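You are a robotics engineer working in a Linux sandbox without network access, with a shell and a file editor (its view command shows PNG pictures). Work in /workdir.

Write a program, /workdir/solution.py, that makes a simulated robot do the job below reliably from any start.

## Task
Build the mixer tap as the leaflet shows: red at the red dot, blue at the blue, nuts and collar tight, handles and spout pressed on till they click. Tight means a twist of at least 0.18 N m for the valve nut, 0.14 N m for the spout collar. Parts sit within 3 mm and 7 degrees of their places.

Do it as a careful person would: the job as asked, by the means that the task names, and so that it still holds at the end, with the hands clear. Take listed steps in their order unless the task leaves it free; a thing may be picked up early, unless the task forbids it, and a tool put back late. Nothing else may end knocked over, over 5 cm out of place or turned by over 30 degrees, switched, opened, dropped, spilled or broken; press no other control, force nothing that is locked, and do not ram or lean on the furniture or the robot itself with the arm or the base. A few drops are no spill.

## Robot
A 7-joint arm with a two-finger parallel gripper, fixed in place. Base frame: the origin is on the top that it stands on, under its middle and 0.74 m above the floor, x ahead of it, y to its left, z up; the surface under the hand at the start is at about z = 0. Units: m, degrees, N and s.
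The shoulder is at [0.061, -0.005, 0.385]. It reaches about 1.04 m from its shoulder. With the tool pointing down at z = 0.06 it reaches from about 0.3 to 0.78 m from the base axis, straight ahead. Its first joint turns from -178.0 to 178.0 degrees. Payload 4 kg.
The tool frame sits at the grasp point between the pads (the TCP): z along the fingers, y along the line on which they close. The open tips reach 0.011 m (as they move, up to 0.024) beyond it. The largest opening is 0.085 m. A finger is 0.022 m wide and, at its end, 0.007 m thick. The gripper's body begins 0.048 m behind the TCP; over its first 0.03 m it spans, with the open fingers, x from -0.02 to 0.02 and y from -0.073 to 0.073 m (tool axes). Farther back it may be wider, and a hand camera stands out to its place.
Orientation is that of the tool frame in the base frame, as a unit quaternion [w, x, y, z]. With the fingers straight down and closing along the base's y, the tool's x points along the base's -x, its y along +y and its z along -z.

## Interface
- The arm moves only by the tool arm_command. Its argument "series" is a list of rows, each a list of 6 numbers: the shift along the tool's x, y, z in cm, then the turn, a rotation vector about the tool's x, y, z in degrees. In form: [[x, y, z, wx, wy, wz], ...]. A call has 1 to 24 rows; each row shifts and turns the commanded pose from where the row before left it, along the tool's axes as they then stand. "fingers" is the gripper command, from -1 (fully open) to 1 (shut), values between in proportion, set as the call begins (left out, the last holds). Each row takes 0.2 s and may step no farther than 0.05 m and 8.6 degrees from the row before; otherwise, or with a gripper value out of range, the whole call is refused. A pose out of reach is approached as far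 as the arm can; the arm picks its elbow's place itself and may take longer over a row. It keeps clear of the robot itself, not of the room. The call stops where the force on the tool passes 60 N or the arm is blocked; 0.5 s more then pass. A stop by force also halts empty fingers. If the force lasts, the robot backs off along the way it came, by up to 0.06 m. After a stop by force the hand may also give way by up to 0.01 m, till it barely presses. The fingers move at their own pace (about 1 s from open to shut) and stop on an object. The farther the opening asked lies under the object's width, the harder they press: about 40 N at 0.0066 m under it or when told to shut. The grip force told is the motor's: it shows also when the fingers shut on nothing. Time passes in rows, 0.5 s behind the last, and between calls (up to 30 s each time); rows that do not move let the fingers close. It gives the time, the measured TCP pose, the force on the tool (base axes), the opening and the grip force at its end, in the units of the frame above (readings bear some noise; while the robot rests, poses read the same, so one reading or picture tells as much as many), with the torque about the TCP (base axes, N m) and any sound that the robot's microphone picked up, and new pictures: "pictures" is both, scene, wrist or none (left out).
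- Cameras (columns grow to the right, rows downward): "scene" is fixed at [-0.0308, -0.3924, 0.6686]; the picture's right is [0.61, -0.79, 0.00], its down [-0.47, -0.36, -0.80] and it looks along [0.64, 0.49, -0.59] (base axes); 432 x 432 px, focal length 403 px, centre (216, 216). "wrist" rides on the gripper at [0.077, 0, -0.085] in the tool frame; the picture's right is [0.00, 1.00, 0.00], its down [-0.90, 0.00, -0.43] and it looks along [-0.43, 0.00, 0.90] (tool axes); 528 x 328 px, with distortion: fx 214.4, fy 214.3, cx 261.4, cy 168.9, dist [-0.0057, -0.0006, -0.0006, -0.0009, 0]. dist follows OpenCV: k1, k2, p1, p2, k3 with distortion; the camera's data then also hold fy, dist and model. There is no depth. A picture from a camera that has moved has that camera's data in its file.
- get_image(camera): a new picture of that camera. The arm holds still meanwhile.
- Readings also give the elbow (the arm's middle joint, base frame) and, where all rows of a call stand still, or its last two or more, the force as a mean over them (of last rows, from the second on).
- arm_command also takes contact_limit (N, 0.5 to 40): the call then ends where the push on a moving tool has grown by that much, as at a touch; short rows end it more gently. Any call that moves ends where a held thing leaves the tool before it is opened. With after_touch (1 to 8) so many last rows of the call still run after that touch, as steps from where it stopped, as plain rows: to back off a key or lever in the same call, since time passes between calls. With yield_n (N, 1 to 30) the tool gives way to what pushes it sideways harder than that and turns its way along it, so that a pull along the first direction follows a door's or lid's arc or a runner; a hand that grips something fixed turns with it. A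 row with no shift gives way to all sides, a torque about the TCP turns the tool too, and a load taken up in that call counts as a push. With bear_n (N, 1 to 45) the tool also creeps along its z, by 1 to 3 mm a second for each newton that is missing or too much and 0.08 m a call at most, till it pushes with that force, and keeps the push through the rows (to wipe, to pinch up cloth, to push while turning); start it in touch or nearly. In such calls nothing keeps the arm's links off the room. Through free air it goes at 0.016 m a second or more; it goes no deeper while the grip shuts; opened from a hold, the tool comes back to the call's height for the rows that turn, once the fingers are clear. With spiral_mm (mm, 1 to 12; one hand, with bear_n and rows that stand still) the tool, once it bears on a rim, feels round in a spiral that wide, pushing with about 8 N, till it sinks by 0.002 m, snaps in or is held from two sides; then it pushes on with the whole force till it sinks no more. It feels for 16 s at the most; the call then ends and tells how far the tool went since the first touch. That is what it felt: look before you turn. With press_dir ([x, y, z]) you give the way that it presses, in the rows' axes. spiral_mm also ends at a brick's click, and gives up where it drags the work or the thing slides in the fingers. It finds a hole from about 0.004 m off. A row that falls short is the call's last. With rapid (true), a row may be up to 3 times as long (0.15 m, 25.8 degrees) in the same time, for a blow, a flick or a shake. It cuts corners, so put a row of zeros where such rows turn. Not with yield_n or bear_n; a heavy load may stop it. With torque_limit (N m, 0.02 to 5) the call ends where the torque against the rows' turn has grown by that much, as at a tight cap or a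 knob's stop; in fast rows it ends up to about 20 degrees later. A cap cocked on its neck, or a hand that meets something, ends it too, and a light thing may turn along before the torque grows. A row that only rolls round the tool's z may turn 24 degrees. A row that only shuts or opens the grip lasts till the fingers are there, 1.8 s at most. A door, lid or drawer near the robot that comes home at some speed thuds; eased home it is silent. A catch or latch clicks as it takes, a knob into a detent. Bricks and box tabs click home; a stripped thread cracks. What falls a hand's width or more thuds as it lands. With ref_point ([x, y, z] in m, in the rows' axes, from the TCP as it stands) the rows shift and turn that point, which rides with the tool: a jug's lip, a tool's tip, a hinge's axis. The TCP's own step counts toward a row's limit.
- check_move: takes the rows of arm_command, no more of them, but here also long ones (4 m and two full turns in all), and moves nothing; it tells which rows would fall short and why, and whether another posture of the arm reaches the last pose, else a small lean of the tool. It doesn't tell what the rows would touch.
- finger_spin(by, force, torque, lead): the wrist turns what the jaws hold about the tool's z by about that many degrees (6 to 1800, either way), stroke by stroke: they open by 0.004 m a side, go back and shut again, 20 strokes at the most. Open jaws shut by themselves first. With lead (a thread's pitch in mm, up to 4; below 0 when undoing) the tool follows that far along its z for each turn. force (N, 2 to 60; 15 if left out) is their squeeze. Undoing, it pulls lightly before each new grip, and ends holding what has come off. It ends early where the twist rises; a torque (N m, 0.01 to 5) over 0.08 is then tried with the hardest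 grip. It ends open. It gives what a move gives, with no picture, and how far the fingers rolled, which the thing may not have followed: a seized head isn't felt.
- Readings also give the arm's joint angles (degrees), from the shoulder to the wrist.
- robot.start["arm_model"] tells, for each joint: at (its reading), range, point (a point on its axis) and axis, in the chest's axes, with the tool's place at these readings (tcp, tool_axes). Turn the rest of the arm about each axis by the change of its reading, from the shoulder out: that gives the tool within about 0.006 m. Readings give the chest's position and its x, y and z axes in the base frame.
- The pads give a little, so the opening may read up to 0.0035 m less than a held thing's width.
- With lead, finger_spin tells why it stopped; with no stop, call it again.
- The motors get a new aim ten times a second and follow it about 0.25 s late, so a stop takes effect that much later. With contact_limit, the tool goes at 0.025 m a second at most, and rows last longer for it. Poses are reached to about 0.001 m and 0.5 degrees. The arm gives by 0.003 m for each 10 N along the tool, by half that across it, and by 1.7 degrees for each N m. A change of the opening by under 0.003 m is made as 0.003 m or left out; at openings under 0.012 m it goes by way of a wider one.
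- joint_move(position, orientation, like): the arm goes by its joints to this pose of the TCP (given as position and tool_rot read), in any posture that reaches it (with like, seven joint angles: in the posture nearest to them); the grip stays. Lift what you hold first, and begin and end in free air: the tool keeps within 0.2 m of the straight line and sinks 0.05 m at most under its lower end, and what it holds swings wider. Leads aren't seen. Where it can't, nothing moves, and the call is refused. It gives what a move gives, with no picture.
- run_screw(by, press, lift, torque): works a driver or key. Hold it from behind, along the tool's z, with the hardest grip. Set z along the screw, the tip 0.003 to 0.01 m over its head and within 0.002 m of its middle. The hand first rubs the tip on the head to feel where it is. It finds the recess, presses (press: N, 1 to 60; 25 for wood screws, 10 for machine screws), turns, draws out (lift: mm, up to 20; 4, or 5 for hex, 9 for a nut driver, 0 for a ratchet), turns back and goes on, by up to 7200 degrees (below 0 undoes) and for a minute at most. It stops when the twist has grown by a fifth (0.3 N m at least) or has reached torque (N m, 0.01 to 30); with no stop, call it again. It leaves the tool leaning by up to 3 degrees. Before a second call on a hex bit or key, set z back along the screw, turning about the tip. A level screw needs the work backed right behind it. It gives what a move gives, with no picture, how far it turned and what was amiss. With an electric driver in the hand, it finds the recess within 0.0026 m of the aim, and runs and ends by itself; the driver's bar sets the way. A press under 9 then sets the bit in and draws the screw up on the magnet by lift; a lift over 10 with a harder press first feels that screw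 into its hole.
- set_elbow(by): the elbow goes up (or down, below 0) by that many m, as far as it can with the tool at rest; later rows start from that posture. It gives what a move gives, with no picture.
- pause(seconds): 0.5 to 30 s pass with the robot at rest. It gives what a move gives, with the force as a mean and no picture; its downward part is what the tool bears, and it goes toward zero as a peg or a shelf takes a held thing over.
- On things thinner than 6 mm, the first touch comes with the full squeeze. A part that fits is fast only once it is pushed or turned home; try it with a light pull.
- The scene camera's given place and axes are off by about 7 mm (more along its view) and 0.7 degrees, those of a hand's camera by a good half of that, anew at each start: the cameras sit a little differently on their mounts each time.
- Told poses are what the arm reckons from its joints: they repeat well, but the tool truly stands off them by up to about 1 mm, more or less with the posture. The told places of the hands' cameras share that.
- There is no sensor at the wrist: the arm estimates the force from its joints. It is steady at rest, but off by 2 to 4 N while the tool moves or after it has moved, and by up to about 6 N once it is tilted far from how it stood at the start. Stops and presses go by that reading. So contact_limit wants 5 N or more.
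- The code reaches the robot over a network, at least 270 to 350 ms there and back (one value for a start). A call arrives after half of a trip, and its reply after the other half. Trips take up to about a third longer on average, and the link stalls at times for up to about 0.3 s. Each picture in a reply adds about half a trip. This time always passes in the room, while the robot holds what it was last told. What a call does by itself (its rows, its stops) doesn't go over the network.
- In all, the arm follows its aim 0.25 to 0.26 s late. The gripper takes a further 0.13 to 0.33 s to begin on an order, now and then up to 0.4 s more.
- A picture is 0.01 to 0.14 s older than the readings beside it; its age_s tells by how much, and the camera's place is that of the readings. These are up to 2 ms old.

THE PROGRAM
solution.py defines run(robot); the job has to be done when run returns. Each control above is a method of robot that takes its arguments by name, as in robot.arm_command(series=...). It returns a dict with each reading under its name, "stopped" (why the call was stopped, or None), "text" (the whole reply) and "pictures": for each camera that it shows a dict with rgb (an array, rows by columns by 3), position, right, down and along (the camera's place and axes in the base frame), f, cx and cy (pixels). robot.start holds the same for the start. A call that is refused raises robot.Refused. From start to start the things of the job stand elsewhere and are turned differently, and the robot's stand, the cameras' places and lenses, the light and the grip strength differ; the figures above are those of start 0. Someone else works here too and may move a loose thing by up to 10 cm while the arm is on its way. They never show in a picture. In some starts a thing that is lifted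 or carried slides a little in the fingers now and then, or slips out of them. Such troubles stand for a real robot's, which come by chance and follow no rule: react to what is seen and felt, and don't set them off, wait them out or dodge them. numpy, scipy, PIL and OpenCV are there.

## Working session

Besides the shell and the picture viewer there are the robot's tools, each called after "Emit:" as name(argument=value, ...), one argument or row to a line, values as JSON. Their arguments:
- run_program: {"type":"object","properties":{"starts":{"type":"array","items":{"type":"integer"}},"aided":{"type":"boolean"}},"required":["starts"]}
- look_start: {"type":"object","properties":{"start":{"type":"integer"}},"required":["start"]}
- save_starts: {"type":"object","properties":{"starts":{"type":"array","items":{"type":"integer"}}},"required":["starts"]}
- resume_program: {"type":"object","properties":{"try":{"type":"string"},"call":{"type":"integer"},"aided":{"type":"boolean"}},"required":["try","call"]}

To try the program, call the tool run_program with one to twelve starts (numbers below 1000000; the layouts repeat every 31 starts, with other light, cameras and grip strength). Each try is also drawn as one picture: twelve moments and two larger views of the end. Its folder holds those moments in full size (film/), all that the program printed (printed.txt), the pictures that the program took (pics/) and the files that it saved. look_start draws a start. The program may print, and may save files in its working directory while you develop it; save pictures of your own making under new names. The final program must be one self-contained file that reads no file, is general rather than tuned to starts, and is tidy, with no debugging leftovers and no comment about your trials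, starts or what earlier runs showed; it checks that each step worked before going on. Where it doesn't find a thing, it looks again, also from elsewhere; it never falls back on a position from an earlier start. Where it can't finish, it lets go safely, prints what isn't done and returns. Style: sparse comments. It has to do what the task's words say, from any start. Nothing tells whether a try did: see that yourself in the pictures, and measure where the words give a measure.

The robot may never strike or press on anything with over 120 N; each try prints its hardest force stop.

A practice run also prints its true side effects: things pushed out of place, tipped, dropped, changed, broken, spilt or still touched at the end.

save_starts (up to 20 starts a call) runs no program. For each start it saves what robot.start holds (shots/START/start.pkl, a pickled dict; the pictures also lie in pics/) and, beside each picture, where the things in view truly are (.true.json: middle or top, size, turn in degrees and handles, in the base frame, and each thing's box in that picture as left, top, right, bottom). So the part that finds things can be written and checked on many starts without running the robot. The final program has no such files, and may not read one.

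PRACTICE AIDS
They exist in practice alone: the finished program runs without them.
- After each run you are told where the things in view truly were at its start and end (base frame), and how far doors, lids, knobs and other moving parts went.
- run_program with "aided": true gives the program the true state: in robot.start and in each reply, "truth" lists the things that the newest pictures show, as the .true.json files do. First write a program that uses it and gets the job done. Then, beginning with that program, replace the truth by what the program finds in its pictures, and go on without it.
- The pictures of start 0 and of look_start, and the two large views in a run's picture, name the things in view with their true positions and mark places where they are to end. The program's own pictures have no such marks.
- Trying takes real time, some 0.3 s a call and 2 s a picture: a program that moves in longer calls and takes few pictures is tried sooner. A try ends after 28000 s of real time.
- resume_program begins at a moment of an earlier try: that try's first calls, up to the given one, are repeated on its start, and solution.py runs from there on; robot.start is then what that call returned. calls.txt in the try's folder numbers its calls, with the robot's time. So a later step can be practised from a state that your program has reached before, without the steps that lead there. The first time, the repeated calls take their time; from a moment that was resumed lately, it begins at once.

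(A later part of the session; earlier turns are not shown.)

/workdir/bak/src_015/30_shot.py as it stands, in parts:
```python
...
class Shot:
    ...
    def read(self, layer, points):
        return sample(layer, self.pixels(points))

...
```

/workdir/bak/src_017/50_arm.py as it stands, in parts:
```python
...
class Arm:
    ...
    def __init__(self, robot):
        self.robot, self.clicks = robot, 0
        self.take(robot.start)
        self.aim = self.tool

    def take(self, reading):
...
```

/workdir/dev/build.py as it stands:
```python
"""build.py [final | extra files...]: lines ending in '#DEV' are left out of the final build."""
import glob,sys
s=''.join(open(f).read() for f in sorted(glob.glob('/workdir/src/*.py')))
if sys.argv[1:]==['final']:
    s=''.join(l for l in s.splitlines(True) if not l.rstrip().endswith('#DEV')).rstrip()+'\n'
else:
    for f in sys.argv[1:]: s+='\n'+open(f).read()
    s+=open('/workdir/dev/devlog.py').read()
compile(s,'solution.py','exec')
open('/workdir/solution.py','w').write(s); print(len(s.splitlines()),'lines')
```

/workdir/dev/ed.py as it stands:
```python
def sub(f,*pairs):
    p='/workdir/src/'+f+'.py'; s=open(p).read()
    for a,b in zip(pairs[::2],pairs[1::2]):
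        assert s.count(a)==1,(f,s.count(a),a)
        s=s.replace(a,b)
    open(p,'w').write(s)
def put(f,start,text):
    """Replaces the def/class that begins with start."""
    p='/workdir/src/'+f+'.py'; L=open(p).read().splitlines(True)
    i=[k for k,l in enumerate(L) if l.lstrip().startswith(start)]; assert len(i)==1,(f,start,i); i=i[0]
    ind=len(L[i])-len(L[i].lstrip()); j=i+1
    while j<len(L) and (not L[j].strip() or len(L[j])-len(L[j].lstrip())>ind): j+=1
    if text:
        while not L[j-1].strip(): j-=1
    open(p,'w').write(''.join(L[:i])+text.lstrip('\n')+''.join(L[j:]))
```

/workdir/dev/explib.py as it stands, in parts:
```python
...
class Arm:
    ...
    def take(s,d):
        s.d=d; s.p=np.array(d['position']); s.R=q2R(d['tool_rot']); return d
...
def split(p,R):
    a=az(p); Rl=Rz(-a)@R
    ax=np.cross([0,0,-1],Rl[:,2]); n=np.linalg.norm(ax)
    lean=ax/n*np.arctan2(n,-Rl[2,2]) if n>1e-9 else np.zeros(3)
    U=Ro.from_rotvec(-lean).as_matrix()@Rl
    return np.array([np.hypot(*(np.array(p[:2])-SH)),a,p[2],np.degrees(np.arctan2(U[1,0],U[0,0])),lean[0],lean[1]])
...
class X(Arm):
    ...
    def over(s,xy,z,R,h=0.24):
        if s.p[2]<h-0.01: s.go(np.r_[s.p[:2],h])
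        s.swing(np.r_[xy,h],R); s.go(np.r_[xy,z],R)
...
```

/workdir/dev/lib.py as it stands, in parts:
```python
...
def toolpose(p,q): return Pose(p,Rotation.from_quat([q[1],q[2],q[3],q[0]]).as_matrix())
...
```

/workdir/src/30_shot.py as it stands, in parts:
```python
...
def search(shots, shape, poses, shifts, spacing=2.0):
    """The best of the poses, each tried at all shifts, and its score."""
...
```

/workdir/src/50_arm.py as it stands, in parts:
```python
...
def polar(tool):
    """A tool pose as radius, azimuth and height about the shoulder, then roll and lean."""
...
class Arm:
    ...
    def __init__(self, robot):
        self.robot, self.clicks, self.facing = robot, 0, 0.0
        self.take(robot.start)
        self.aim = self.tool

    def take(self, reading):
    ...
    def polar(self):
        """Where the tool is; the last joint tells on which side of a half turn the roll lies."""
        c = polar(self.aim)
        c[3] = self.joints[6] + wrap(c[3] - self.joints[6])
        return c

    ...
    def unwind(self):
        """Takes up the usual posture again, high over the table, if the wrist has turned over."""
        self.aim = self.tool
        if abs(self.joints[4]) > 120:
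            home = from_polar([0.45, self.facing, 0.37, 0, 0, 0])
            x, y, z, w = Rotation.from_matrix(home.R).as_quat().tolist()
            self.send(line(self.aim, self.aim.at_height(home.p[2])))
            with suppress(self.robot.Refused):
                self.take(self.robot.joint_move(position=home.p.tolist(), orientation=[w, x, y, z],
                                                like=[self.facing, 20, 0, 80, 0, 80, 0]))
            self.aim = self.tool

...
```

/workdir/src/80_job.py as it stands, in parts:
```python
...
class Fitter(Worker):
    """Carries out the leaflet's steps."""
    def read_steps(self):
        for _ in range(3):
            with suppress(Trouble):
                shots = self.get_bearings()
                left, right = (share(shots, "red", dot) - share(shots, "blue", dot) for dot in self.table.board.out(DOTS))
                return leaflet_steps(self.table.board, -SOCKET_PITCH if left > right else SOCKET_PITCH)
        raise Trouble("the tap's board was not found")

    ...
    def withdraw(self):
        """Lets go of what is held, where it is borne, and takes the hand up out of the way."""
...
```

```bash
cd /workdir && for r in runs/0{36,37,39,41,43}_*; do echo -n "$r "; grep -m3 -o 'j\[[^]]*\]' $r/notes.txt | tr '\n' ' '; echo; done
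```

```text
runs/036_start14 j[14,7,-32,115,4,59,-56] j[28,3,-29,123,2,54,-148] j[7,3,-12,123,1,54,-109] 
runs/036_start29 j[57,4,30,121,-3,56,-38] j[55,2,33,125,-1,54,-66] j[34,13,45,115,-10,56,-30] 
runs/036_start43 j[8,6,-16,120,2,55,-37] j[10,3,-14,124,1,54,-71] j[-5,10,-3,115,0,55,-42] 
runs/036_start44 j[62,58,5,30,-4,92,76] j[72,57,4,31,-4,92,65] j[83,48,5,51,-4,81,56] 
runs/036_start61 j[-9,5,-28,119,3,57,-33] j[-7,3,-26,123,2,54,-66] j[-25,2,-9,124,1,54,-30] 
runs/036_start84 j[76,14,34,109,-10,59,-46] j[80,13,49,115,-12,56,-115] j[66,1,56,125,-1,54,-100] 
runs/037_start62 j[19,10,-24,112,5,59,-53] j[35,8,-17,118,3,55,-144] j[16,3,-5,124,0,54,-111] 
runs/037_start63 j[71,19,33,100,-12,64,-42] j[90,19,54,110,-18,60,-118] j[72,2,50,125,-2,54,-111] 
runs/037_start64 j[77,7,20,118,-3,55,-146] j[62,2,28,125,-1,54,-123] j[40,22,35,101,-14,61,-91] 
runs/037_start65 j[75,16,30,106,-9,60,-50] j[78,11,29,115,-6,55,-136] j[63,2,36,125,-2,54,-116] 
runs/037_start66 j[74,7,23,116,-3,57,-58] j[75,2,27,125,-1,54,-138] j[50,2,44,125,-2,54,-95] 
runs/037_start80 j[64,11,26,115,-6,55,-123] j[48,1,35,125,-1,54,-102] j[28,34,35,83,-20,70,-80] 
runs/039_start67 j[45,2,3,124,0,54,-131] j[24,2,20,124,-1,54,-94] j[16,25,20,94,-10,62,-83] 
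runs/039_start68 j[28,15,-14,104,4,61,-52] j[47,15,-1,108,1,57,-138] j[30,2,6,124,-1,54,-114] 
runs/039_start69 j[81,15,27,108,-8,59,-60] j[94,10,38,117,-7,55,-143] j[81,2,44,125,-2,54,-127] 
runs/039_start70 j[83,11,16,114,-4,56,-65] j[65,21,21,100,-8,60,-40] j[70,50,17,48,-13,84,-58] 
runs/039_start71 j[15,58,-3,30,2,92,73] j[26,58,-2,29,2,92,62] j[35,54,-3,38,2,88,53] 
runs/039_start83 j[35,58,7,30,-6,92,103] j[50,58,9,31,-7,92,90] j[54,24,9,94,-4,62,92] 
runs/041_start72 j[57,7,25,119,-4,54,-120] j[38,1,36,125,-1,54,-92] j[23,33,35,84,-20,69,-75] 
runs/041_start73 j[63,11,26,114,-5,56,-125] j[46,2,34,125,-2,54,-102] j[28,34,34,83,-19,69,-82] 
runs/041_start74 j[52,6,26,119,-3,55,-36] j[52,2,28,125,-1,54,-69] j[35,10,43,118,-8,55,-33] 
runs/041_start75 j[56,59,-19,30,16,93,69] j[67,59,-19,30,16,92,59] j[74,49,-20,52,15,81,46] 
runs/041_start76 j[79,8,24,117,-4,56,-61] j[80,2,28,125,-1,53,-142] j[59,2,42,125,-2,54,-105] 
runs/041_start77 j[15,52,-23,47,18,84,103] j[27,45,-24,60,17,78,87] j[8,14,-30,112,8,56,93] 
runs/043_start75 j[57,59,-19,29,16,93,70] j[68,59,-19,29,16,93,59] j[74,48,-20,52,15,81,46] 
runs/043_start78 j[176,-13,126,113,12,60,-63] j[176,-19,102,120,22,58,-176] j[138,-21,84,126,25,58,-158] 
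runs/043_start79 j[28,2,10,125,0,54,-152] j[9,2,25,125,-1,54,-119] j[-8,16,32,109,-10,58,-90] 
runs/043_start81 j[84,14,31,107,-8,61,-57] j[86,13,40,114,-10,56,-132] j[73,1,46,125,-1,54,-116] 
runs/043_start82 j[-26,2,28,125,-1,54,-125] j[-46,2,45,125,-1,54,-89] j[-63,30,41,93,-21,66,-71] 
runs/043_start85 j[76,11,28,115,-6,55,-54] j[87,2,31,125,-1,54,-145] j[66,2,45,125,-1,54,-111] 
```

Emit:
save_starts(
  starts=[3116,3147,3178,3209,3240,3271,3102,3133,3164,3195,3127,3158,3189,3220,3105,3136,3167,3118,3149,3114],
)

```text
shots/3116: start.pkl, pics/000_scene.true.json, pics/000_wrist.true.json
shots/3147: start.pkl, pics/000_scene.true.json, pics/000_wrist.true.json
shots/3178: start.pkl, pics/000_scene.true.json, pics/000_wrist.true.json
shots/3209: start.pkl, pics/000_scene.true.json, pics/000_wrist.true.json
shots/3240: start.pkl, pics/000_scene.true.json, pics/000_wrist.true.json
shots/3271: start.pkl, pics/000_scene.true.json, pics/000_wrist.true.json
shots/3102: start.pkl, pics/000_scene.true.json, pics/000_wrist.true.json
shots/3133: start.pkl, pics/000_scene.true.json, pics/000_wrist.true.json
shots/3164: start.pkl, pics/000_scene.true.json, pics/000_wrist.true.json
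shots/3195: start.pkl, pics/000_scene.true.json, pics/000_wrist.true.json
shots/3127: start.pkl, pics/000_scene.true.json, pics/000_wrist.true.json
shots/3158: start.pkl, pics/000_scene.true.json, pics/000_wrist.true.json
shots/3189: start.pkl, pics/000_scene.true.json, pics/000_wrist.true.json
shots/3220: start.pkl, pics/000_scene.true.json, pics/000_wrist.true.json
shots/3105: start.pkl, pics/000_scene.true.json, pics/000_wrist.true.json
shots/3136: start.pkl, pics/000_scene.true.json, pics/000_wrist.true.json
shots/3167: start.pkl, pics/000_scene.true.json, pics/000_wrist.true.json
shots/3118: start.pkl, pics/000_scene.true.json, pics/000_wrist.true.json
shots/3149: start.pkl, pics/000_scene.true.json, pics/000_wrist.true.json
shots/3114: start.pkl, pics/000_scene.true.json, pics/000_wrist.true.json
```

```bash
cd /workdir && cat > tmp/j.py <<'E'
exec(open('/workdir/dev/lib.py').read())
import os
for s in sorted(int(x) for x in os.listdir('shots') if int(x)>100):
    d=pickle.load(open(f'shots/{s}/start.pkl','rb'))
    print(s,s%31,np.round(d['position'],3),np.round(d['joint angles']), np.round(polar(toolpose(d['position'],d['tool_rot']))[:4],2), d['elbow'])
print(d['arm_model'])
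E
python tmp/j.py
```

```text
3102 2 [ 0.543 -0.022  0.321] [-37.  42. -63.  85.  38.  76. 151.] [   0.48   -2.55    0.32 -177.57] [0.2779, -0.175, 0.7001]
3105 5 [ 0.496 -0.041  0.36 ] [  28.   24.   49.   92.  -19.   72. -155.] [   0.44   -5.37    0.36 -174.63] [0.2209, 0.0771, 0.7659]
3114 14 [ 0.54  -0.063  0.283] [  23.   36.   50.   91.  -30.   67. -146.] [   0.48   -7.44    0.28 -172.56] [0.297, 0.0909, 0.72]
3116 16 [ 0.523 -0.148  0.292] [  10.   34.   45.   90.  -26.   66. -140.] [   0.49  -17.74    0.29 -162.15] [0.2999, 0.0341, 0.7292]
3118 18 [0.395 0.374 0.343] [ 50.  29.   3.  80.  -2.  71. 133.] [  0.5   48.15   0.34 131.85] [0.195, 0.1531, 0.7532]
3127 27 [0.358 0.391 0.308] [ 48.  30.  -7.  85.   4.  65. 124.] [  0.49  52.64   0.31 127.36] [0.2029, 0.1521, 0.7499]
3133 2 [0.236 0.394 0.332] [ 61.  21.  -7.  95.   3.  64. 111.] [  0.43  65.96   0.33 114.16] [0.1381, 0.128, 0.778]
3136 5 [0.534 0.052 0.338] [-26.  37. -56.  84.  31.  75. 148.] [  0.48   6.2    0.34 173.8 ] [0.2798, -0.1169, 0.724]
3147 16 [0.2   0.42  0.297] [ 66.  25.  -8.  97.   4.  59. 105.] [  0.44  71.51   0.3  108.49] [0.137, 0.157, 0.768]
3149 18 [0.406 0.38  0.319] [ 51.  32.   6.  80.  -3.  69. 135.] [  0.51  47.66   0.32 132.23] [0.2031, 0.1679, 0.743]
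3158 27 [0.2   0.505 0.299] [ 78.  34.   7.  80.  -4.  67. 109.] [  0.52  74.51   0.3  105.49] [0.1131, 0.23, 0.733]
3164 2 [0.472 0.269 0.35 ] [ 19.  29. -22.  80.  11.  73. 138.] [  0.49  33.2    0.35 146.8 ] [0.2551, 0.062, 0.7531]
3167 5 [ 0.459 -0.291  0.369] [ -21.   28.   24.   79.  -11.   76. -134.] [   0.49  -36.07    0.37 -143.93] [0.241, -0.078, 0.7568]
3178 16 [0.54  0.059 0.378] [-23.  35. -54.  78.  28.  81. 150.] [  0.48   6.96   0.38 173.04] [0.273, -0.1008, 0.733]
3189 27 [0.143 0.437 0.358] [74. 21. -7. 89.  3. 70. 98.] [  0.44  79.22   0.36 100.66] [0.107, 0.1441, 0.777]
3195 2 [0.444 0.12  0.383] [-25.  25. -62.  93.  23.  76. 140.] [  0.4   17.32   0.38 162.68] [0.215, -0.082, 0.7669]
3209 16 [0.166 0.429 0.367] [ 73.  20.  -4.  89.   2.  71. 103.] [  0.44  76.14   0.37 103.86] [0.1079, 0.1381, 0.7798]
3220 27 [ 0.539 -0.049  0.363] [  24.   31.   50.   83.  -24.   77. -153.] [   0.48   -5.86    0.36 -174.14] [0.2621, 0.0829, 0.745]
3240 16 [0.536 0.088 0.287] [-21.  41. -54.  88.  35.  69. 140.] [  0.48  10.5    0.29 169.5 ] [0.312, -0.1039, 0.7048]
3271 16 [0.143 0.488 0.334] [76. 29. -6. 82.  3. 69. 97.] [ 0.5  80.34  0.33 99.66] [0.114, 0.1951, 0.7538]
{'at': [76.14, 28.81, -6.54, 81.91, 3.4, 69.43, 96.92], 'range': [[-175.0, 175.0], [-126.0, 126.0], [-175.0, 175.0], [2.0, 145.0], [-175.0, 175.0], [-117.0, 117.0], [-175.0, 175.0]], 'point': [[0.06, 0.0, -0.1283], [0.0652, -0.0013, 0.0], [0.0957, 0.0956, 0.1844], [0.1137, 0.1949, 0.3691], [0.131, 0.3896, 0.2963], [0.1428, 0.4881, 0.2592], [0.1428, 0.4882, 0.0917]], 'axis': [[0.0, 0.0, 1.0], [-0.9709, 0.2396, 0.0], [-0.1155, -0.4679, -0.8762], [-0.9885, 0.1412, 0.0549], [-0.1133, -0.9296, 0.3507], [-0.9927, 0.1207, -0.0007], [-0.0008, -0.0006, 1.0]], 'slides': [False, False, False, False, False, False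, False], 'tcp': [0.1429, 0.4883, -0.0503], 'tool_axes': [[-1.0, 0.0002, -0.0008], [0.0002, 1.0, 0.0006], [0.0008, 0.0006, -1.0]]}
```

View /workdir/runs/043_start78/film.png

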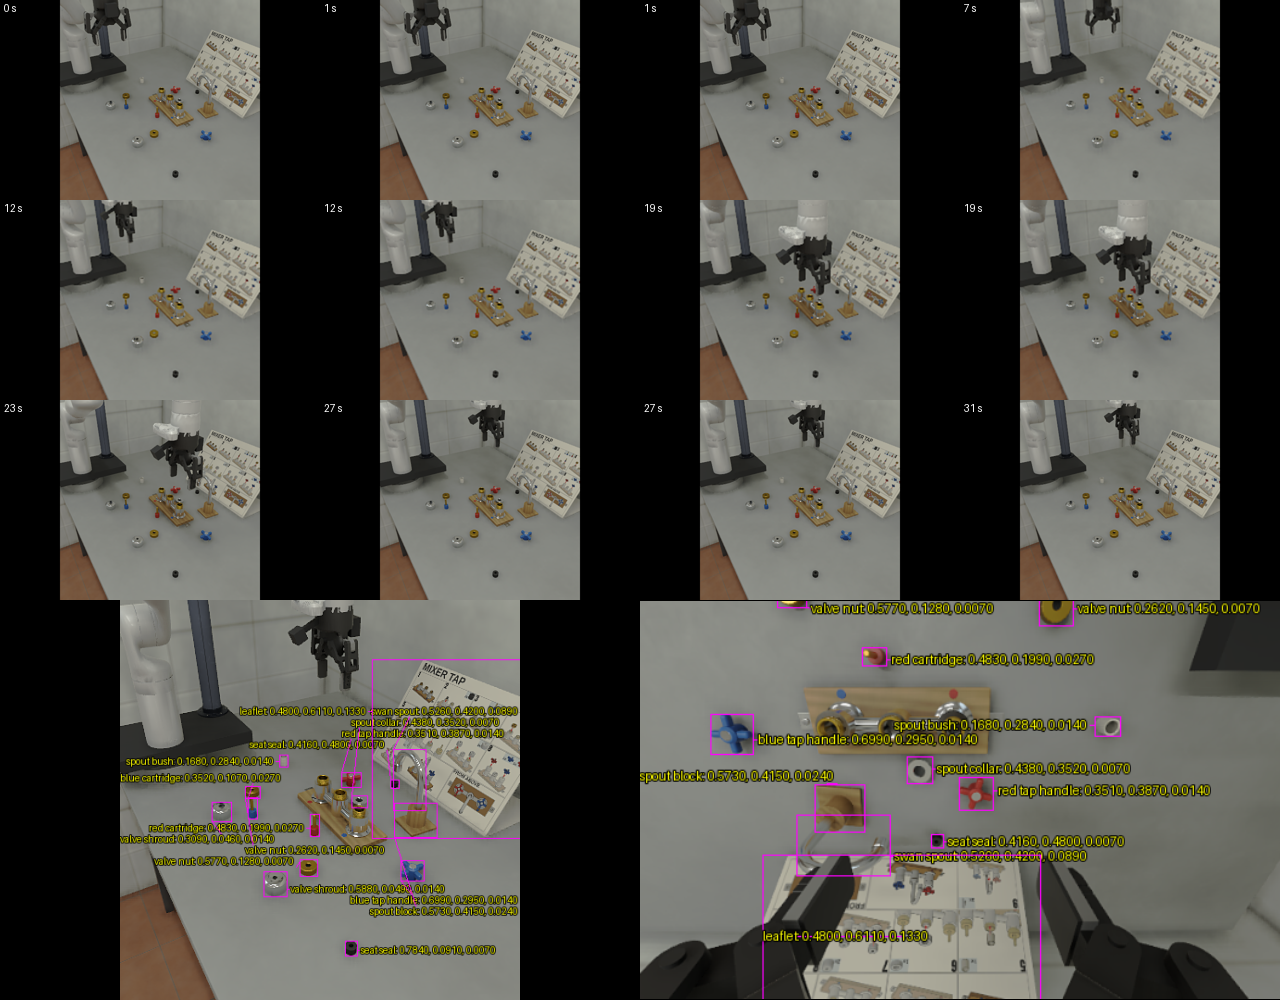

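```bash
cd /workdir && cat > tmp/j2.py <<'E'
import re,glob,numpy as np
for r in sorted(glob.glob('runs/03[6-9]*')+glob.glob('runs/04*')):
    V=[]
    for l in open(r+'/notes.txt'):
        m=re.search(r' \[([-\d.]+),([-\d.]+),([-\d.]+)\] \[.*? j\[([^]]*)\]',l)
        if m:
            x,y,z=map(float,m.groups()[:3]); j=list(map(float,m.group(4).split(',')))
            V.append([np.degrees(np.arctan2(y,x-0.06))]+j)
    V=np.array(V)
    if len(V): print(r[5:],'j1-az %4.0f %4.0f'%((V[:,1]-V[:,0]).min(),(V[:,1]-V[:,0]).max()),'j1 %4.0f %4.0f j2 %4.0f j3 %4.0f %4.0f j5 %4.0f %4.0f j7 %4.0f %4.0f'%(V[:,1].min(),V[:,1].max(),V[:,2].min(),V[:,3].min(),V[:,3].max(),V[:,5].min(),V[:,5].max(),V[:,7].min(),V[:,7].max()))
E
python tmp/j2.py
```

```text
036_start14 j1-az  -61   20 j1  -13   69 j2    3 j3  -73   33 j5  -44   78 j7 -148   86
036_start29 j1-az  -38   37 j1   -7   73 j2    2 j3  -75   57 j5  -58   80 j7 -122  111
036_start43 j1-az  -60   18 j1  -29   55 j2    2 j3  -82   30 j5  -35   81 j7 -138  109
036_start44 j1-az  -34   29 j1   31  101 j2    2 j3  -75   41 j5  -41   78 j7 -130   76
036_start61 j1-az  -71   26 j1  -52   77 j2    2 j3  -87   32 j5  -42   84 j7 -175  125
036_start84 j1-az  -41   54 j1  -17   80 j2    1 j3  -81   63 j5  -37   82 j7 -131   94
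037_start62 j1-az  -47   13 j1  -10   60 j2    3 j3  -78   21 j5  -21   80 j7 -144   78
037_start63 j1-az  -30   75 j1  -19  100 j2    2 j3  -77   73 j5  -48   79 j7 -131  111
037_start64 j1-az  -30   27 j1  -14   95 j2    2 j3  -64   38 j5  -45   67 j7 -146  106
037_start65 j1-az  -39   38 j1  -10   78 j2    2 j3  -80   44 j5  -30   80 j7 -137   87
037_start66 j1-az  -31   53 j1  -20   87 j2    1 j3  -29   56 j5  -49   41 j7 -139  126
037_start80 j1-az  -37   61 j1  -18   90 j2    1 j3  -75   66 j5  -44   77 j7 -134   92
038_start63 j1-az  -31   49 j1  -18   82 j2    2 j3  -32   53 j5  -34    1 j7 -123  103
039_start67 j1-az  -32   20 j1  -13   67 j2    2 j3  -75   32 j5  -39   76 j7 -131   82
039_start68 j1-az  -64   51 j1  -44  108 j2    2 j3  -76   54 j5  -34   78 j7 -138  108
039_start69 j1-az  -40   42 j1    1   94 j2    1 j3  -70   47 j5  -42   76 j7 -144   93
039_start70 j1-az  -30   16 j1   49   98 j2   11 j3  -73   32 j5  -27   75 j7 -121  105
039_start71 j1-az  -31   52 j1   -8   79 j2    5 j3  -75   56 j5  -36   77 j7 -111   94
039_start83 j1-az  -22   47 j1  -22   74 j2    2 j3  -31   70 j5  -49   46 j7  -67  127
040_start69 j1-az  -11   11 j1   20   41 j2   54 j3  -18   19 j5  -22   22 j7  -47   67
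041_start72 j1-az  -27   35 j1  -10   57 j2    1 j3  -73   40 j5  -32   74 j7 -120   89
041_start73 j1-az  -32   65 j1   -7   91 j2    2 j3  -71   69 j5  -49   74 j7 -125   87
041_start74 j1-az  -32   37 j1    5   73 j2    2 j3  -73   56 j5  -49   75 j7 -132  110
041_start75 j1-az  -40   17 j1   27  106 j2    2 j3  -75   27 j5  -35   76 j7 -132   79
041_start76 j1-az  -51   45 j1  -54   90 j2    2 j3  -33   50 j5  -48   30 j7 -146  139
041_start77 j1-az  -61   30 j1  -79   43 j2    2 j3  -66   42 j5  -41   40 j7  -80  154
042_start76 j1-az    3    3 j1    0    0 j2   45 j3    3    3 j5   -6   -5 j7    8    8
043_start75 j1-az  -33   20 j1   32  106 j2    2 j3  -76   26 j5  -28   79 j7 -130   83
043_start78 j1-az  101  164 j1  138  176 j2  -71 j3   84  126 j5   12   78 j7 -176  -63
043_start79 j1-az  -80   82 j1  -97  101 j2    2 j3  -70  105 j5  -53   74 j7 -153  132
043_start81 j1-az  -45   44 j1  -29   86 j2    1 j3  -74   46 j5  -41   74 j7 -132  131
043_start82 j1-az  -19   43 j1  -91  -18 j2    2 j3  -35   47 j5  -49   40 j7 -125   93
043_start85 j1-az  -38   42 j1   -8   87 j2    2 j3  -72   52 j5  -46   77 j7 -145   96
```

```bash
cd /workdir && cat > tmp/e.py <<'E'
exec(open('/workdir/dev/ed.py').read())
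sub('50_arm','''        self.robot, self.clicks, self.facing = robot, 0, 0.0
        self.take(robot.start)
        self.aim = self.tool
''','''        self.robot, self.clicks = robot, 0
        self.take(robot.start)
        self.aim, self.facing = self.tool, polar(self.tool)[1]
''','''        """Takes up the usual posture again, high over the table, if the wrist has turned over."""
        self.aim = self.tool
        if abs(self.joints[4]) > 120:
''','''        """Takes up the usual posture, high over the table, if the shoulder or the wrist has turned over."""
        self.aim = self.tool
        if abs(self.joints[0] - polar(self.tool)[1]) > 90 or abs(self.joints[4]) > 120:
''')
E
python tmp/e.py; cat > tmp/exp0.py <<'E'
def run(robot):
    f=Fitter(robot)
    f.read_steps()
    f.withdraw()
E
python dev/build.py tmp/exp0.py
```

```text
1824 lines
```

Emit:
run_program(
  starts=[78],
  aided=true,
)

```text
start 78: the program ran to its end; ended at 85 s after 44 calls; force stops 0; side effects: none; picture: runs/045_start78/film.png
truly, at the start (base frame, m): seat seal middle [0.416, 0.48, 0.007], turned 1.0 degrees; red cartridge middle [0.483, 0.199, 0.027], turned 168.0 degrees; valve shroud middle [0.309, 0.046, 0.014], turned -128.0 degrees; seat seal middle [0.784, 0.091, 0.007], turned -119.0 degrees; blue cartridge middle [0.352, 0.107, 0.027], turned -105.0 degrees; valve shroud middle [0.588, 0.049, 0.014], turned -51.0 degrees; spout bush middle [0.168, 0.284, 0.014], turned 10.0 degrees; valve nut middle [0.262, 0.145, 0.007], turned 69.0 degrees; red tap handle middle [0.351, 0.387, 0.014], turned 74.0 degrees; valve nut middle [0.577, 0.128, 0.007], turned 22.0 degrees; blue tap handle middle [0.699, 0.295, 0.014], turned -2.0 degrees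; spout collar middle [0.438, 0.352, 0.007], turned 126.0 degrees; swan spout middle [0.526, 0.42, 0.089], turned -95.0 degrees
truly, at the end (base frame, m): seat seal middle [0.416, 0.48, 0.007], turned 1.0 degrees; red cartridge middle [0.483, 0.199, 0.027], turned 168.0 degrees; valve shroud middle [0.309, 0.046, 0.014], turned -128.0 degrees; seat seal middle [0.784, 0.091, 0.007], turned -119.0 degrees; blue cartridge middle [0.352, 0.107, 0.027], turned -105.0 degrees; valve shroud middle [0.588, 0.049, 0.014], turned -51.0 degrees; spout bush middle [0.168, 0.284, 0.014], turned 10.0 degrees; valve nut middle [0.262, 0.145, 0.007], turned 69.0 degrees; red tap handle middle [0.351, 0.387, 0.014], turned 74.0 degrees; valve nut middle [0.577, 0.128, 0.007], turned 22.0 degrees; blue tap handle middle [0.699, 0.295, 0.014], turned -2.0 degrees; spout collar middle [0.438, 0.352, 0.007], turned 126.0 degrees; swan spout middle [0.526, 0.42, 0.089], turned -95.0 degrees; spout block middle [0.573, 0.415, 0.024], turned -5.0 degrees; leaflet middle [0.48, 0.611, 0.133], turned 0.0 degrees
```

```bash
cd /workdir && head -14 runs/045_start78/notes.txt | cut -c1-300; grep -c . runs/045_start78/notes.txt; grep -E "found|mount|TROUB|REFUS" runs/045_start78/notes.txt | cut -c1-150
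```

```text
  #1 get_i camera=wrist  
  #2 get_i camera=scene  
  #3 arm_c series=1 2.5 [0.4589,0.0323,0.3697] [-1.1,0.3,1.0] 0.0851 0.1 tz -0.09 j[131,-42,89,98,42,85,133] 
  #4 joint positio=[0.5085039796616896, 0.03666306353302678, 0.37] orienta=[0.0, 0.9991685319202437, 0.04077063674196092, 0.0] like=[np.float64(4.673266122430438), 20, 0, 80, 0, 80, 0] 10.1 [0.5091,0.0366,0.3702] [-1.2,1.0,-0.5] 0.0851 0.1 tz -0.05 j[8,21,4,87,-1,72,1] 
  #5 arm_c series=13 fingers=-1.0 13.8 [0.2097,0.2723,0.3108] [-0.4,-1.4,1.2] 0.0851 0.0 tz -0.05 j[106,9,51,120,-9,55,-140] 
  #6 get_i camera=wrist  
  #7 arm_c series=4 fingers=-1.0 15.9 [0.2752,0.164,0.3108] [-0.5,1.0,-0.2] 0.0851 0.2 tz -0.28 j[92,2,57,125,-2,54,-124] 
  #8 get_i camera=wrist  
  #9 arm_c series=6 fingers=-1.0 18.5 [0.4601,0.1115,0.31] [-1.6,0.4,-1.2] 0.0851 0.1 tz -0.1 j[53,26,53,102,-23,64,-82] 
  #10 get_i camera=wrist  
  #11 arm_c series=7 fingers=-1.0 21.4 [0.7095,0.1096,0.3086] [0.0,0.1,-1.6] 0.0851 0.0 tz -0.13 j[21,58,43,38,-35,93,-87] 
  #12 get_i camera=wrist  
  #13 arm_c series=5 fingers=-1.0 23.6 [0.6786,0.2563,0.3107] [0.5,-0.5,0.5] 0.0851 0.0 tz -0.17 j[33,60,44,32,-37,96,-102] 
  #14 get_i camera=wrist  
64
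found nut [0.5769 0.1284 0.    ] 0 0 0.89
found nut [0.2612 0.1455 0.    ] 0 0 0.89
found seal [0.7832 0.0914 0.    ] 0 0 0.81
found seal [0.4157 0.4804 0.    ] 0 0 0.81
found collar [0.4374 0.3519 0.    ] 0 0 0.75
found red handle [0.35  0.387 0.   ] 74 0 0.64
found shroud [0.5875 0.049  0.    ] 0 0 0.6
found blue cartridge [0.3506 0.1073 0.    ] 0 0 0.58
found blue handle [0.6986 0.2952 0.    ] -2 0 0.58
found bush [0.1641 0.2863 0.    ] 0 0 0.55
found shroud [0.3094 0.0456 0.    ] 0 0 0.55
found red cartridge [0.4817 0.1991 0.    ] 0 0 0.54
mount [ 5.876  -0.0603  0.7635 -1.3382  7.5753 -6.6142 -3.2616] [0.4598 0.2799 0.    ] -0.038167613172052875 0.1836368585431682
```

```bash
cd /workdir && awk '/STEP spout/,0' runs/043_start81/notes.txt | cut -c1-330; cat tmp/yaw.py
```

```text
STEP spout 0
  #561 check series=12  every row is in reach
plan cost 1.3 gap 14.0 [  0.6932  37.1816   0.1282 -11.3567   0.      -0.    ] [0.   0.   0.06]
  #562 arm_c series=1 929.0 [0.5858,0.2791,0.1492] [-0.3,0.3,0.0] 0.0 29.7 tz 0.28 j[30,53,4,72,-4,55,20] 
  #563 arm_c series=10 fingers=0.012 932.6 [0.6132,0.4198,0.2109] [-1.3,-0.4,0.0] 0.042 0.1 tz 0.18 j[35,66,-11,32,10,83,75] 
  #564 get_i camera=wrist  
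sight spout [0.6133 0.4186 0.006 ] [ 0.9814 -0.3532  0.    ] -154 0.48 TRUE [0.57, 0.399] yaw -64.0 tilt 1 z [0.006, 0.173]
  #565 arm_c series=14 936.9 [0.6139,0.4182,0.1895] [-0.6,1.5,0.5] 0.042 0.0 tz 0.08 j[38,66,2,34,-2,80,-10] 
  #566 arm_c series=4 contact=8 940.3 [0.613,0.4188,0.1269] [0.2,1.5,0.6] 0.042 0.0 tz 0.28 j[38,69,2,38,-2,72,-10] 
  #567 arm_c series=3 941.7 [0.6132,0.4188,0.1289] [0.7,1.3,-0.1] 0.042 0.2 tz 0.12 j[38,69,2,38,-2,72,-10] 
  #568 arm_c series=1 fingers=0.906 943.5 [0.6132,0.4187,0.1288] [0.7,1.4,-0.1] 0.016 39.7 tz 0.13 j[38,69,2,38,-2,72,-10] 
  #569 get_i camera=wrist  
in hand [ -0.0936   0.289  123.0794] 0.016
  #570 arm_c series=11 947.0 [0.6131,0.4185,0.1873] [0.8,1.7,-1.3] 0.016 39.8 tz 0.25 j[38,66,2,35,-2,79,-11] 
  #571 check series=19  every row is in reach
plan cost 1.5 gap 14.0 [ 0.5301 31.8374  0.1701 57.9566  0.0619 -0.0056] [0.   0.   0.06]
  #572 arm_c series=16 951.8 [0.5109,0.2801,0.2304] [-0.2,1.1,-0.5] 0.016 39.5 tz 0.32 j[25,40,-12,83,9,58,52] 
  #573 arm_c series=3 953.2 [0.5107,0.2795,0.228] [0.1,1.1,-1.0] 0.016 39.6 tz 0.3 j[25,40,-12,83,9,58,51] 
  #574 arm_c series=22 contact=5 958.4 [0.5112,0.2798,0.169] [0.9,0.5,0.6] 0.016 39.8 tz 0.17 j[25,45,-11,86,10,50,50] stopped in row 22: the force on the tool changed by as much as was asked; the commanded pose now lies on the row's line, as far along as the tool got
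lowered -1.1 [-0.1182 -0.4019] aimed [0. 0.] True
  #575 arm_c series=1 fingers=0.012 960.1 [0.5112,0.2799,0.1689] [0.7,0.5,0.3] 0.042 0.1 tz 0.17 j[25,45,-11,86,10,50,50] 
  #576 arm_c series=4 961.7 [0.5105,0.2793,0.2388] [-1.3,0.7,0.0] 0.042 0.1 tz 0.17 j[25,40,-12,82,9,59,51] 
  #577 get_i camera=wrist  
SAY yaw 1.1 0.64  0.231] yaw -3.0 til
  #578 arm_c series=4 963.8 [0.5116,0.2799,0.1685] [0.7,1.0,-0.2] 0.042 0.0 tz 0.38 j[25,45,-11,86,10,50,50] 
  #579 arm_c series=1 fingers=0.906 965.6 [0.5117,0.2797,0.1681] [0.9,0.9,-0.4] 0.016 39.7 tz 0.37 j[25,45,-11,86,10,49,50] 
  #580 arm_c series=8 bear_n=20 press_d=[0.0014204190236119332, 0.0042412511690948776, 0.9999899970491292] 968.1 [0.5123,0.2805,0.1674] [-2.4,-2.0,19.9] 0.016 39.7 tz 0.38 j[25,46,-11,86,10,50,50] 
  #581 arm_c series=8 bear_n=32 press_d=[0.0028368226785767873, 0.005653639555471086, 0.9999799941983174] 970.5 [0.5106,0.284,0.1661] [-10.8,-1.0,31.6] 0.016 39.5 tz 0.11 j[26,46,-11,87,11,49,50] heard: snap
click at 32
  #582 arm_c series=1 fingers=0.012 972.5 [0.5104,0.2841,0.166] [0.4,0.8,0.4] 0.042 0.0 tz 0.26 j[26,45,-11,87,11,49,50] 
  #583 arm_c series=4 974.2 [0.5121,0.2797,0.2329] [0.5,2.1,-0.1] 0.042 0.1 tz 0.22 j[24,40,-13,83,9,58,51] 
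  #584 get_i camera=wrist  
  #585 arm_c series=12 977.9 [0.5105,0.2847,0.2616] [0.3,0.3,-0.6] 0.042 0.1 tz 0.24 j[38,37,10,81,-7,62,-27] 
  #586 get_i camera=wrist  
check spout dz -0.2 0.55/3.7 TRUE [0.507, 0.234] yaw -3.0 tilt 0 z [0.047, 0.211]
  #587 arm_c series=2 979.8 [0.5108,0.2845,0.311] [-0.4,1.9,0.2] 0.042 0.0 tz 0.17 j[38,34,10,76,-6,69,-28] 
cpu 33
exec(open('/workdir/dev/lib.py').read())
ims=[]
for run in ['036_start14','036_start29','036_start44','036_start61','036_start43','036_start84']:
    r='/workdir/runs/'+run; mount,board=bearings(r)
    L=open(r+'/notes.txt').read().splitlines()
    ns=[int(L[i-1].split()[0][1:]) for i,l in enumerate(L) if l.startswith('SAY yaw')]
    step=leaflet_steps(board,0.075)[-1]
    for n,p,t,w,tr in pictures(r):
        if n in ns:
            s=Shot(p,mount,t,w); T=[x for x in tr if 'swan' in x['name']][0]
            o=[]
            for sh in (s,s.crisp()):
                pose,sc=fit_at_home([sh],step); o.append('%.1f %.2f'%(wrap(pose.yaw-step.place.yaw),sc))
                q=refine([sh],NECK,pose,(UP,),(UP,EX,EY),pose.p+0.015*UP); o.append('tilt: %.1f %.2f t%.1f'%(wrap(q.yaw-step.place.yaw),match([sh],NECK,q),q.tilt))
            print(run,n,'true',round(wrap(T['yaw']-board.yaw),1),T['tilt'],board.into(T['centre'])[:2]*1e3,'|',' | '.join(o))
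            if n==ns[0]: ims.append(draw(s,[(NECK,pose)],pose.out([0.04,0,0.13]),110,2,run))
save('a',grid(ims,3))
```

```bash
cd /workdir && for r in runs/03[6-9]_* runs/04[1-3]_*; do b=$(grep ^mount $r/notes.txt | tail -1 | awk '{printf "%.1f", $(NF-1)}'); echo -n "${r:5} b=$b "; awk '/STEP spout/,0' $r/notes.txt | grep -E "SAY yaw|^check spout|click at|^sight spout" | sed -E 's/SAY yaw ([-0-9.]+) ([0-9.]+).*yaw ([-0-9.]+).*/[e \1 s\2 T\3]/; s/check spout dz [^ ]+ ([^ ]+) TRUE.*yaw ([-0-9.]+).*/chk \1 T\2/; s/click at /c/; s/sight spout.*\] (-?[0-9]+) [0-9.]+ TRUE.*yaw ([-0-9.]+) tilt ([0-9]+).*/sight \1+90 T\2 t\3/' | tr '\n' ' ' | cut -c1-250; echo; done; ls -la runs/04[1-3]_*/log.pkl | wc -l
```

```text
036_start14 b=-0.2 sight 168+90 T-101.0 t1 [e -2.8 s0.69 T2.0] [e 0.1 s0.66 T1.0] c25 chk 0.53/0.9 T1.0 

036_start29 b=45.1 sight -156+90 T-66.0 t1 [e 0.9 s0.72 T45.0] c25 chk 0.59/0.6 T45.0 

036_start43 b=45.1 sight -131+90 T-41.0 t1 [e -1.6 s0.79 T46.0] [e -0.2 s0.80 T45.0] c25 chk 0.60/0.1 T46.0 

036_start44 b=-135.0 sight -20+90 T70.0 t1 [e -1.2 s0.40 T-133.0] c15 chk 0.34/1.4 T-133.0 

036_start61 b=45.1 sight 144+90 T-126.0 t1 [e -1.8 s0.38 T48.0] [e -1.4 s0.35 T47.0] c25 chk 0.37/1.9 T48.0 

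036_start84 b=-0.1 sight 142+90 T-128.0 t1 [e -2.8 s0.51 T4.0] [e 1.5 s0.50 T0.0] [e 1.2 s0.51 T1.0] c15 chk 0.43/1.1 T1.0 

037_start62 b=-0.1 sight 172+90 T-98.0 t1 [e 0.9 s0.60 T-1.0] c25 chk 0.54/1.4 T-1.0 

037_start63 b=-0.0 
037_start64 b=-0.0 sight 157+90 T-113.0 t1 [e 0.2 s0.70 T-1.0] c25 chk 0.60/0.7 T0.0 

037_start65 b=0.0 sight 168+90 T-102.0 t1 [e -1.3 s0.57 T0.0] [e -0.7 s0.61 T0.0] c15 chk 0.48/0.1 T0.0 

037_start66 b=0.0 sight 148+90 T-122.0 t1 [e 1.7 s0.60 T-3.0] [e 0.2 s0.61 T-1.0] c25 chk 0.51/1.5 T-1.0 

037_start80 b=-0.1 sight 72+90 T161.0 t1 [e -2.3 s0.57 T3.0] [e -1.4 s0.59 T2.0] [e -1.3 s0.62 T2.0] c25 chk 0.46/1.0 T0.0 

038_start63 b= 
039_start67 b=-0.0 sight 175+90 T-94.0 t1 [e -1.2 s0.79 T1.0] c20 chk 0.67/0.1 T1.0 

039_start68 b=-0.1 sight 141+90 T-129.0 t1 [e 0.6 s0.70 T-1.0] c20 chk 0.58/1.6 T0.0 

039_start69 b=-0.1 sight 109+90 T-161.0 t1 [e -1.9 s0.49 T3.0] [e -0.9 s0.53 T1.0] c20 chk 0.41/0.2 T0.0 

039_start70 b=90.0 sight -79+90 T9.0 t1 [e 1.0 s0.75 T89.0] c20 chk 0.57/0.8 T90.0 

039_start71 b=180.0 sight -71+90 T20.0 t1 [e -3.4 s0.45 T-177.0] [e -0.0 s0.45 T-180.0] c20 chk 0.35/0.1 T180.0 

039_start83 b=-135.0 sight 12+90 T102.0 t1 [e 4.2 s0.49 T-138.0] [e 0.4 s0.54 T-135.0] c20 chk 0.42/0.0 T-135.0 

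041_start72 b=-0.1 sight 174+90 T-96.0 t1 [e 1.1 s0.59 T1.0] c20 chk 0.57/1.2 T-1.0 

041_start73 b=-0.1 sight 124+90 T-147.0 t1 [e 0.8 s0.74 T-1.0] c32 chk 0.60/0.7 T0.0 

041_start74 b=45.0 sight -131+90 T-40.0 t1 [e -2.6 s0.62 T48.0] [e -1.2 s0.56 T47.0] [e -0.5 s0.54 T46.0] c20 chk 0.41/0.8 T46.0 

041_start75 b=-135.0 
041_start76 b=-0.1 sight 168+90 T-102.0 t1 [e 2.9 s0.57 T-1.0] [e 0.3 s0.68 T0.0] c20 chk 0.55/0.3 T0.0 

041_start77 b=-135.1 sight -8+90 T82.0 t1 sight -8+90 T82.0 t1 [e 0.0 s0.46 T-134.0] c20 chk 0.30/1.1 T-135.0 

042_start76 b= 
043_start75 b=-135.0 sight -20+90 T70.0 t1 [e -3.3 s0.37 T-132.0] [e -0.7 s0.36 T-134.0] c32 chk 0.24/0.2 T-134.0 

043_start78 b= 
043_start79 b=-45.2 sight 95+90 T-175.0 t1 [e -1.0 s0.75 T-43.0] c32 chk 0.60/0.0 T-44.0 

043_start81 b=-0.2 sight -154+90 T-64.0 t1 [e 1.1 s0.64 T-3.0] c32 chk 0.55/3.7 T-3.0 

043_start82 b=-90.0 sight 81+90 T171.0 t1 [e -2.0 s0.72 T-87.0] [e -0.8 s0.69 T-88.0] c20 chk 0.63/0.9 T-90.0 

043_start85 b=-0.1 sight 153+90 T-117.0 t1 [e 1.6 s0.63 T0.0] [e 0.2 s0.67 T0.0] c32 chk 0.59/1.0 T-1.0 

12
```

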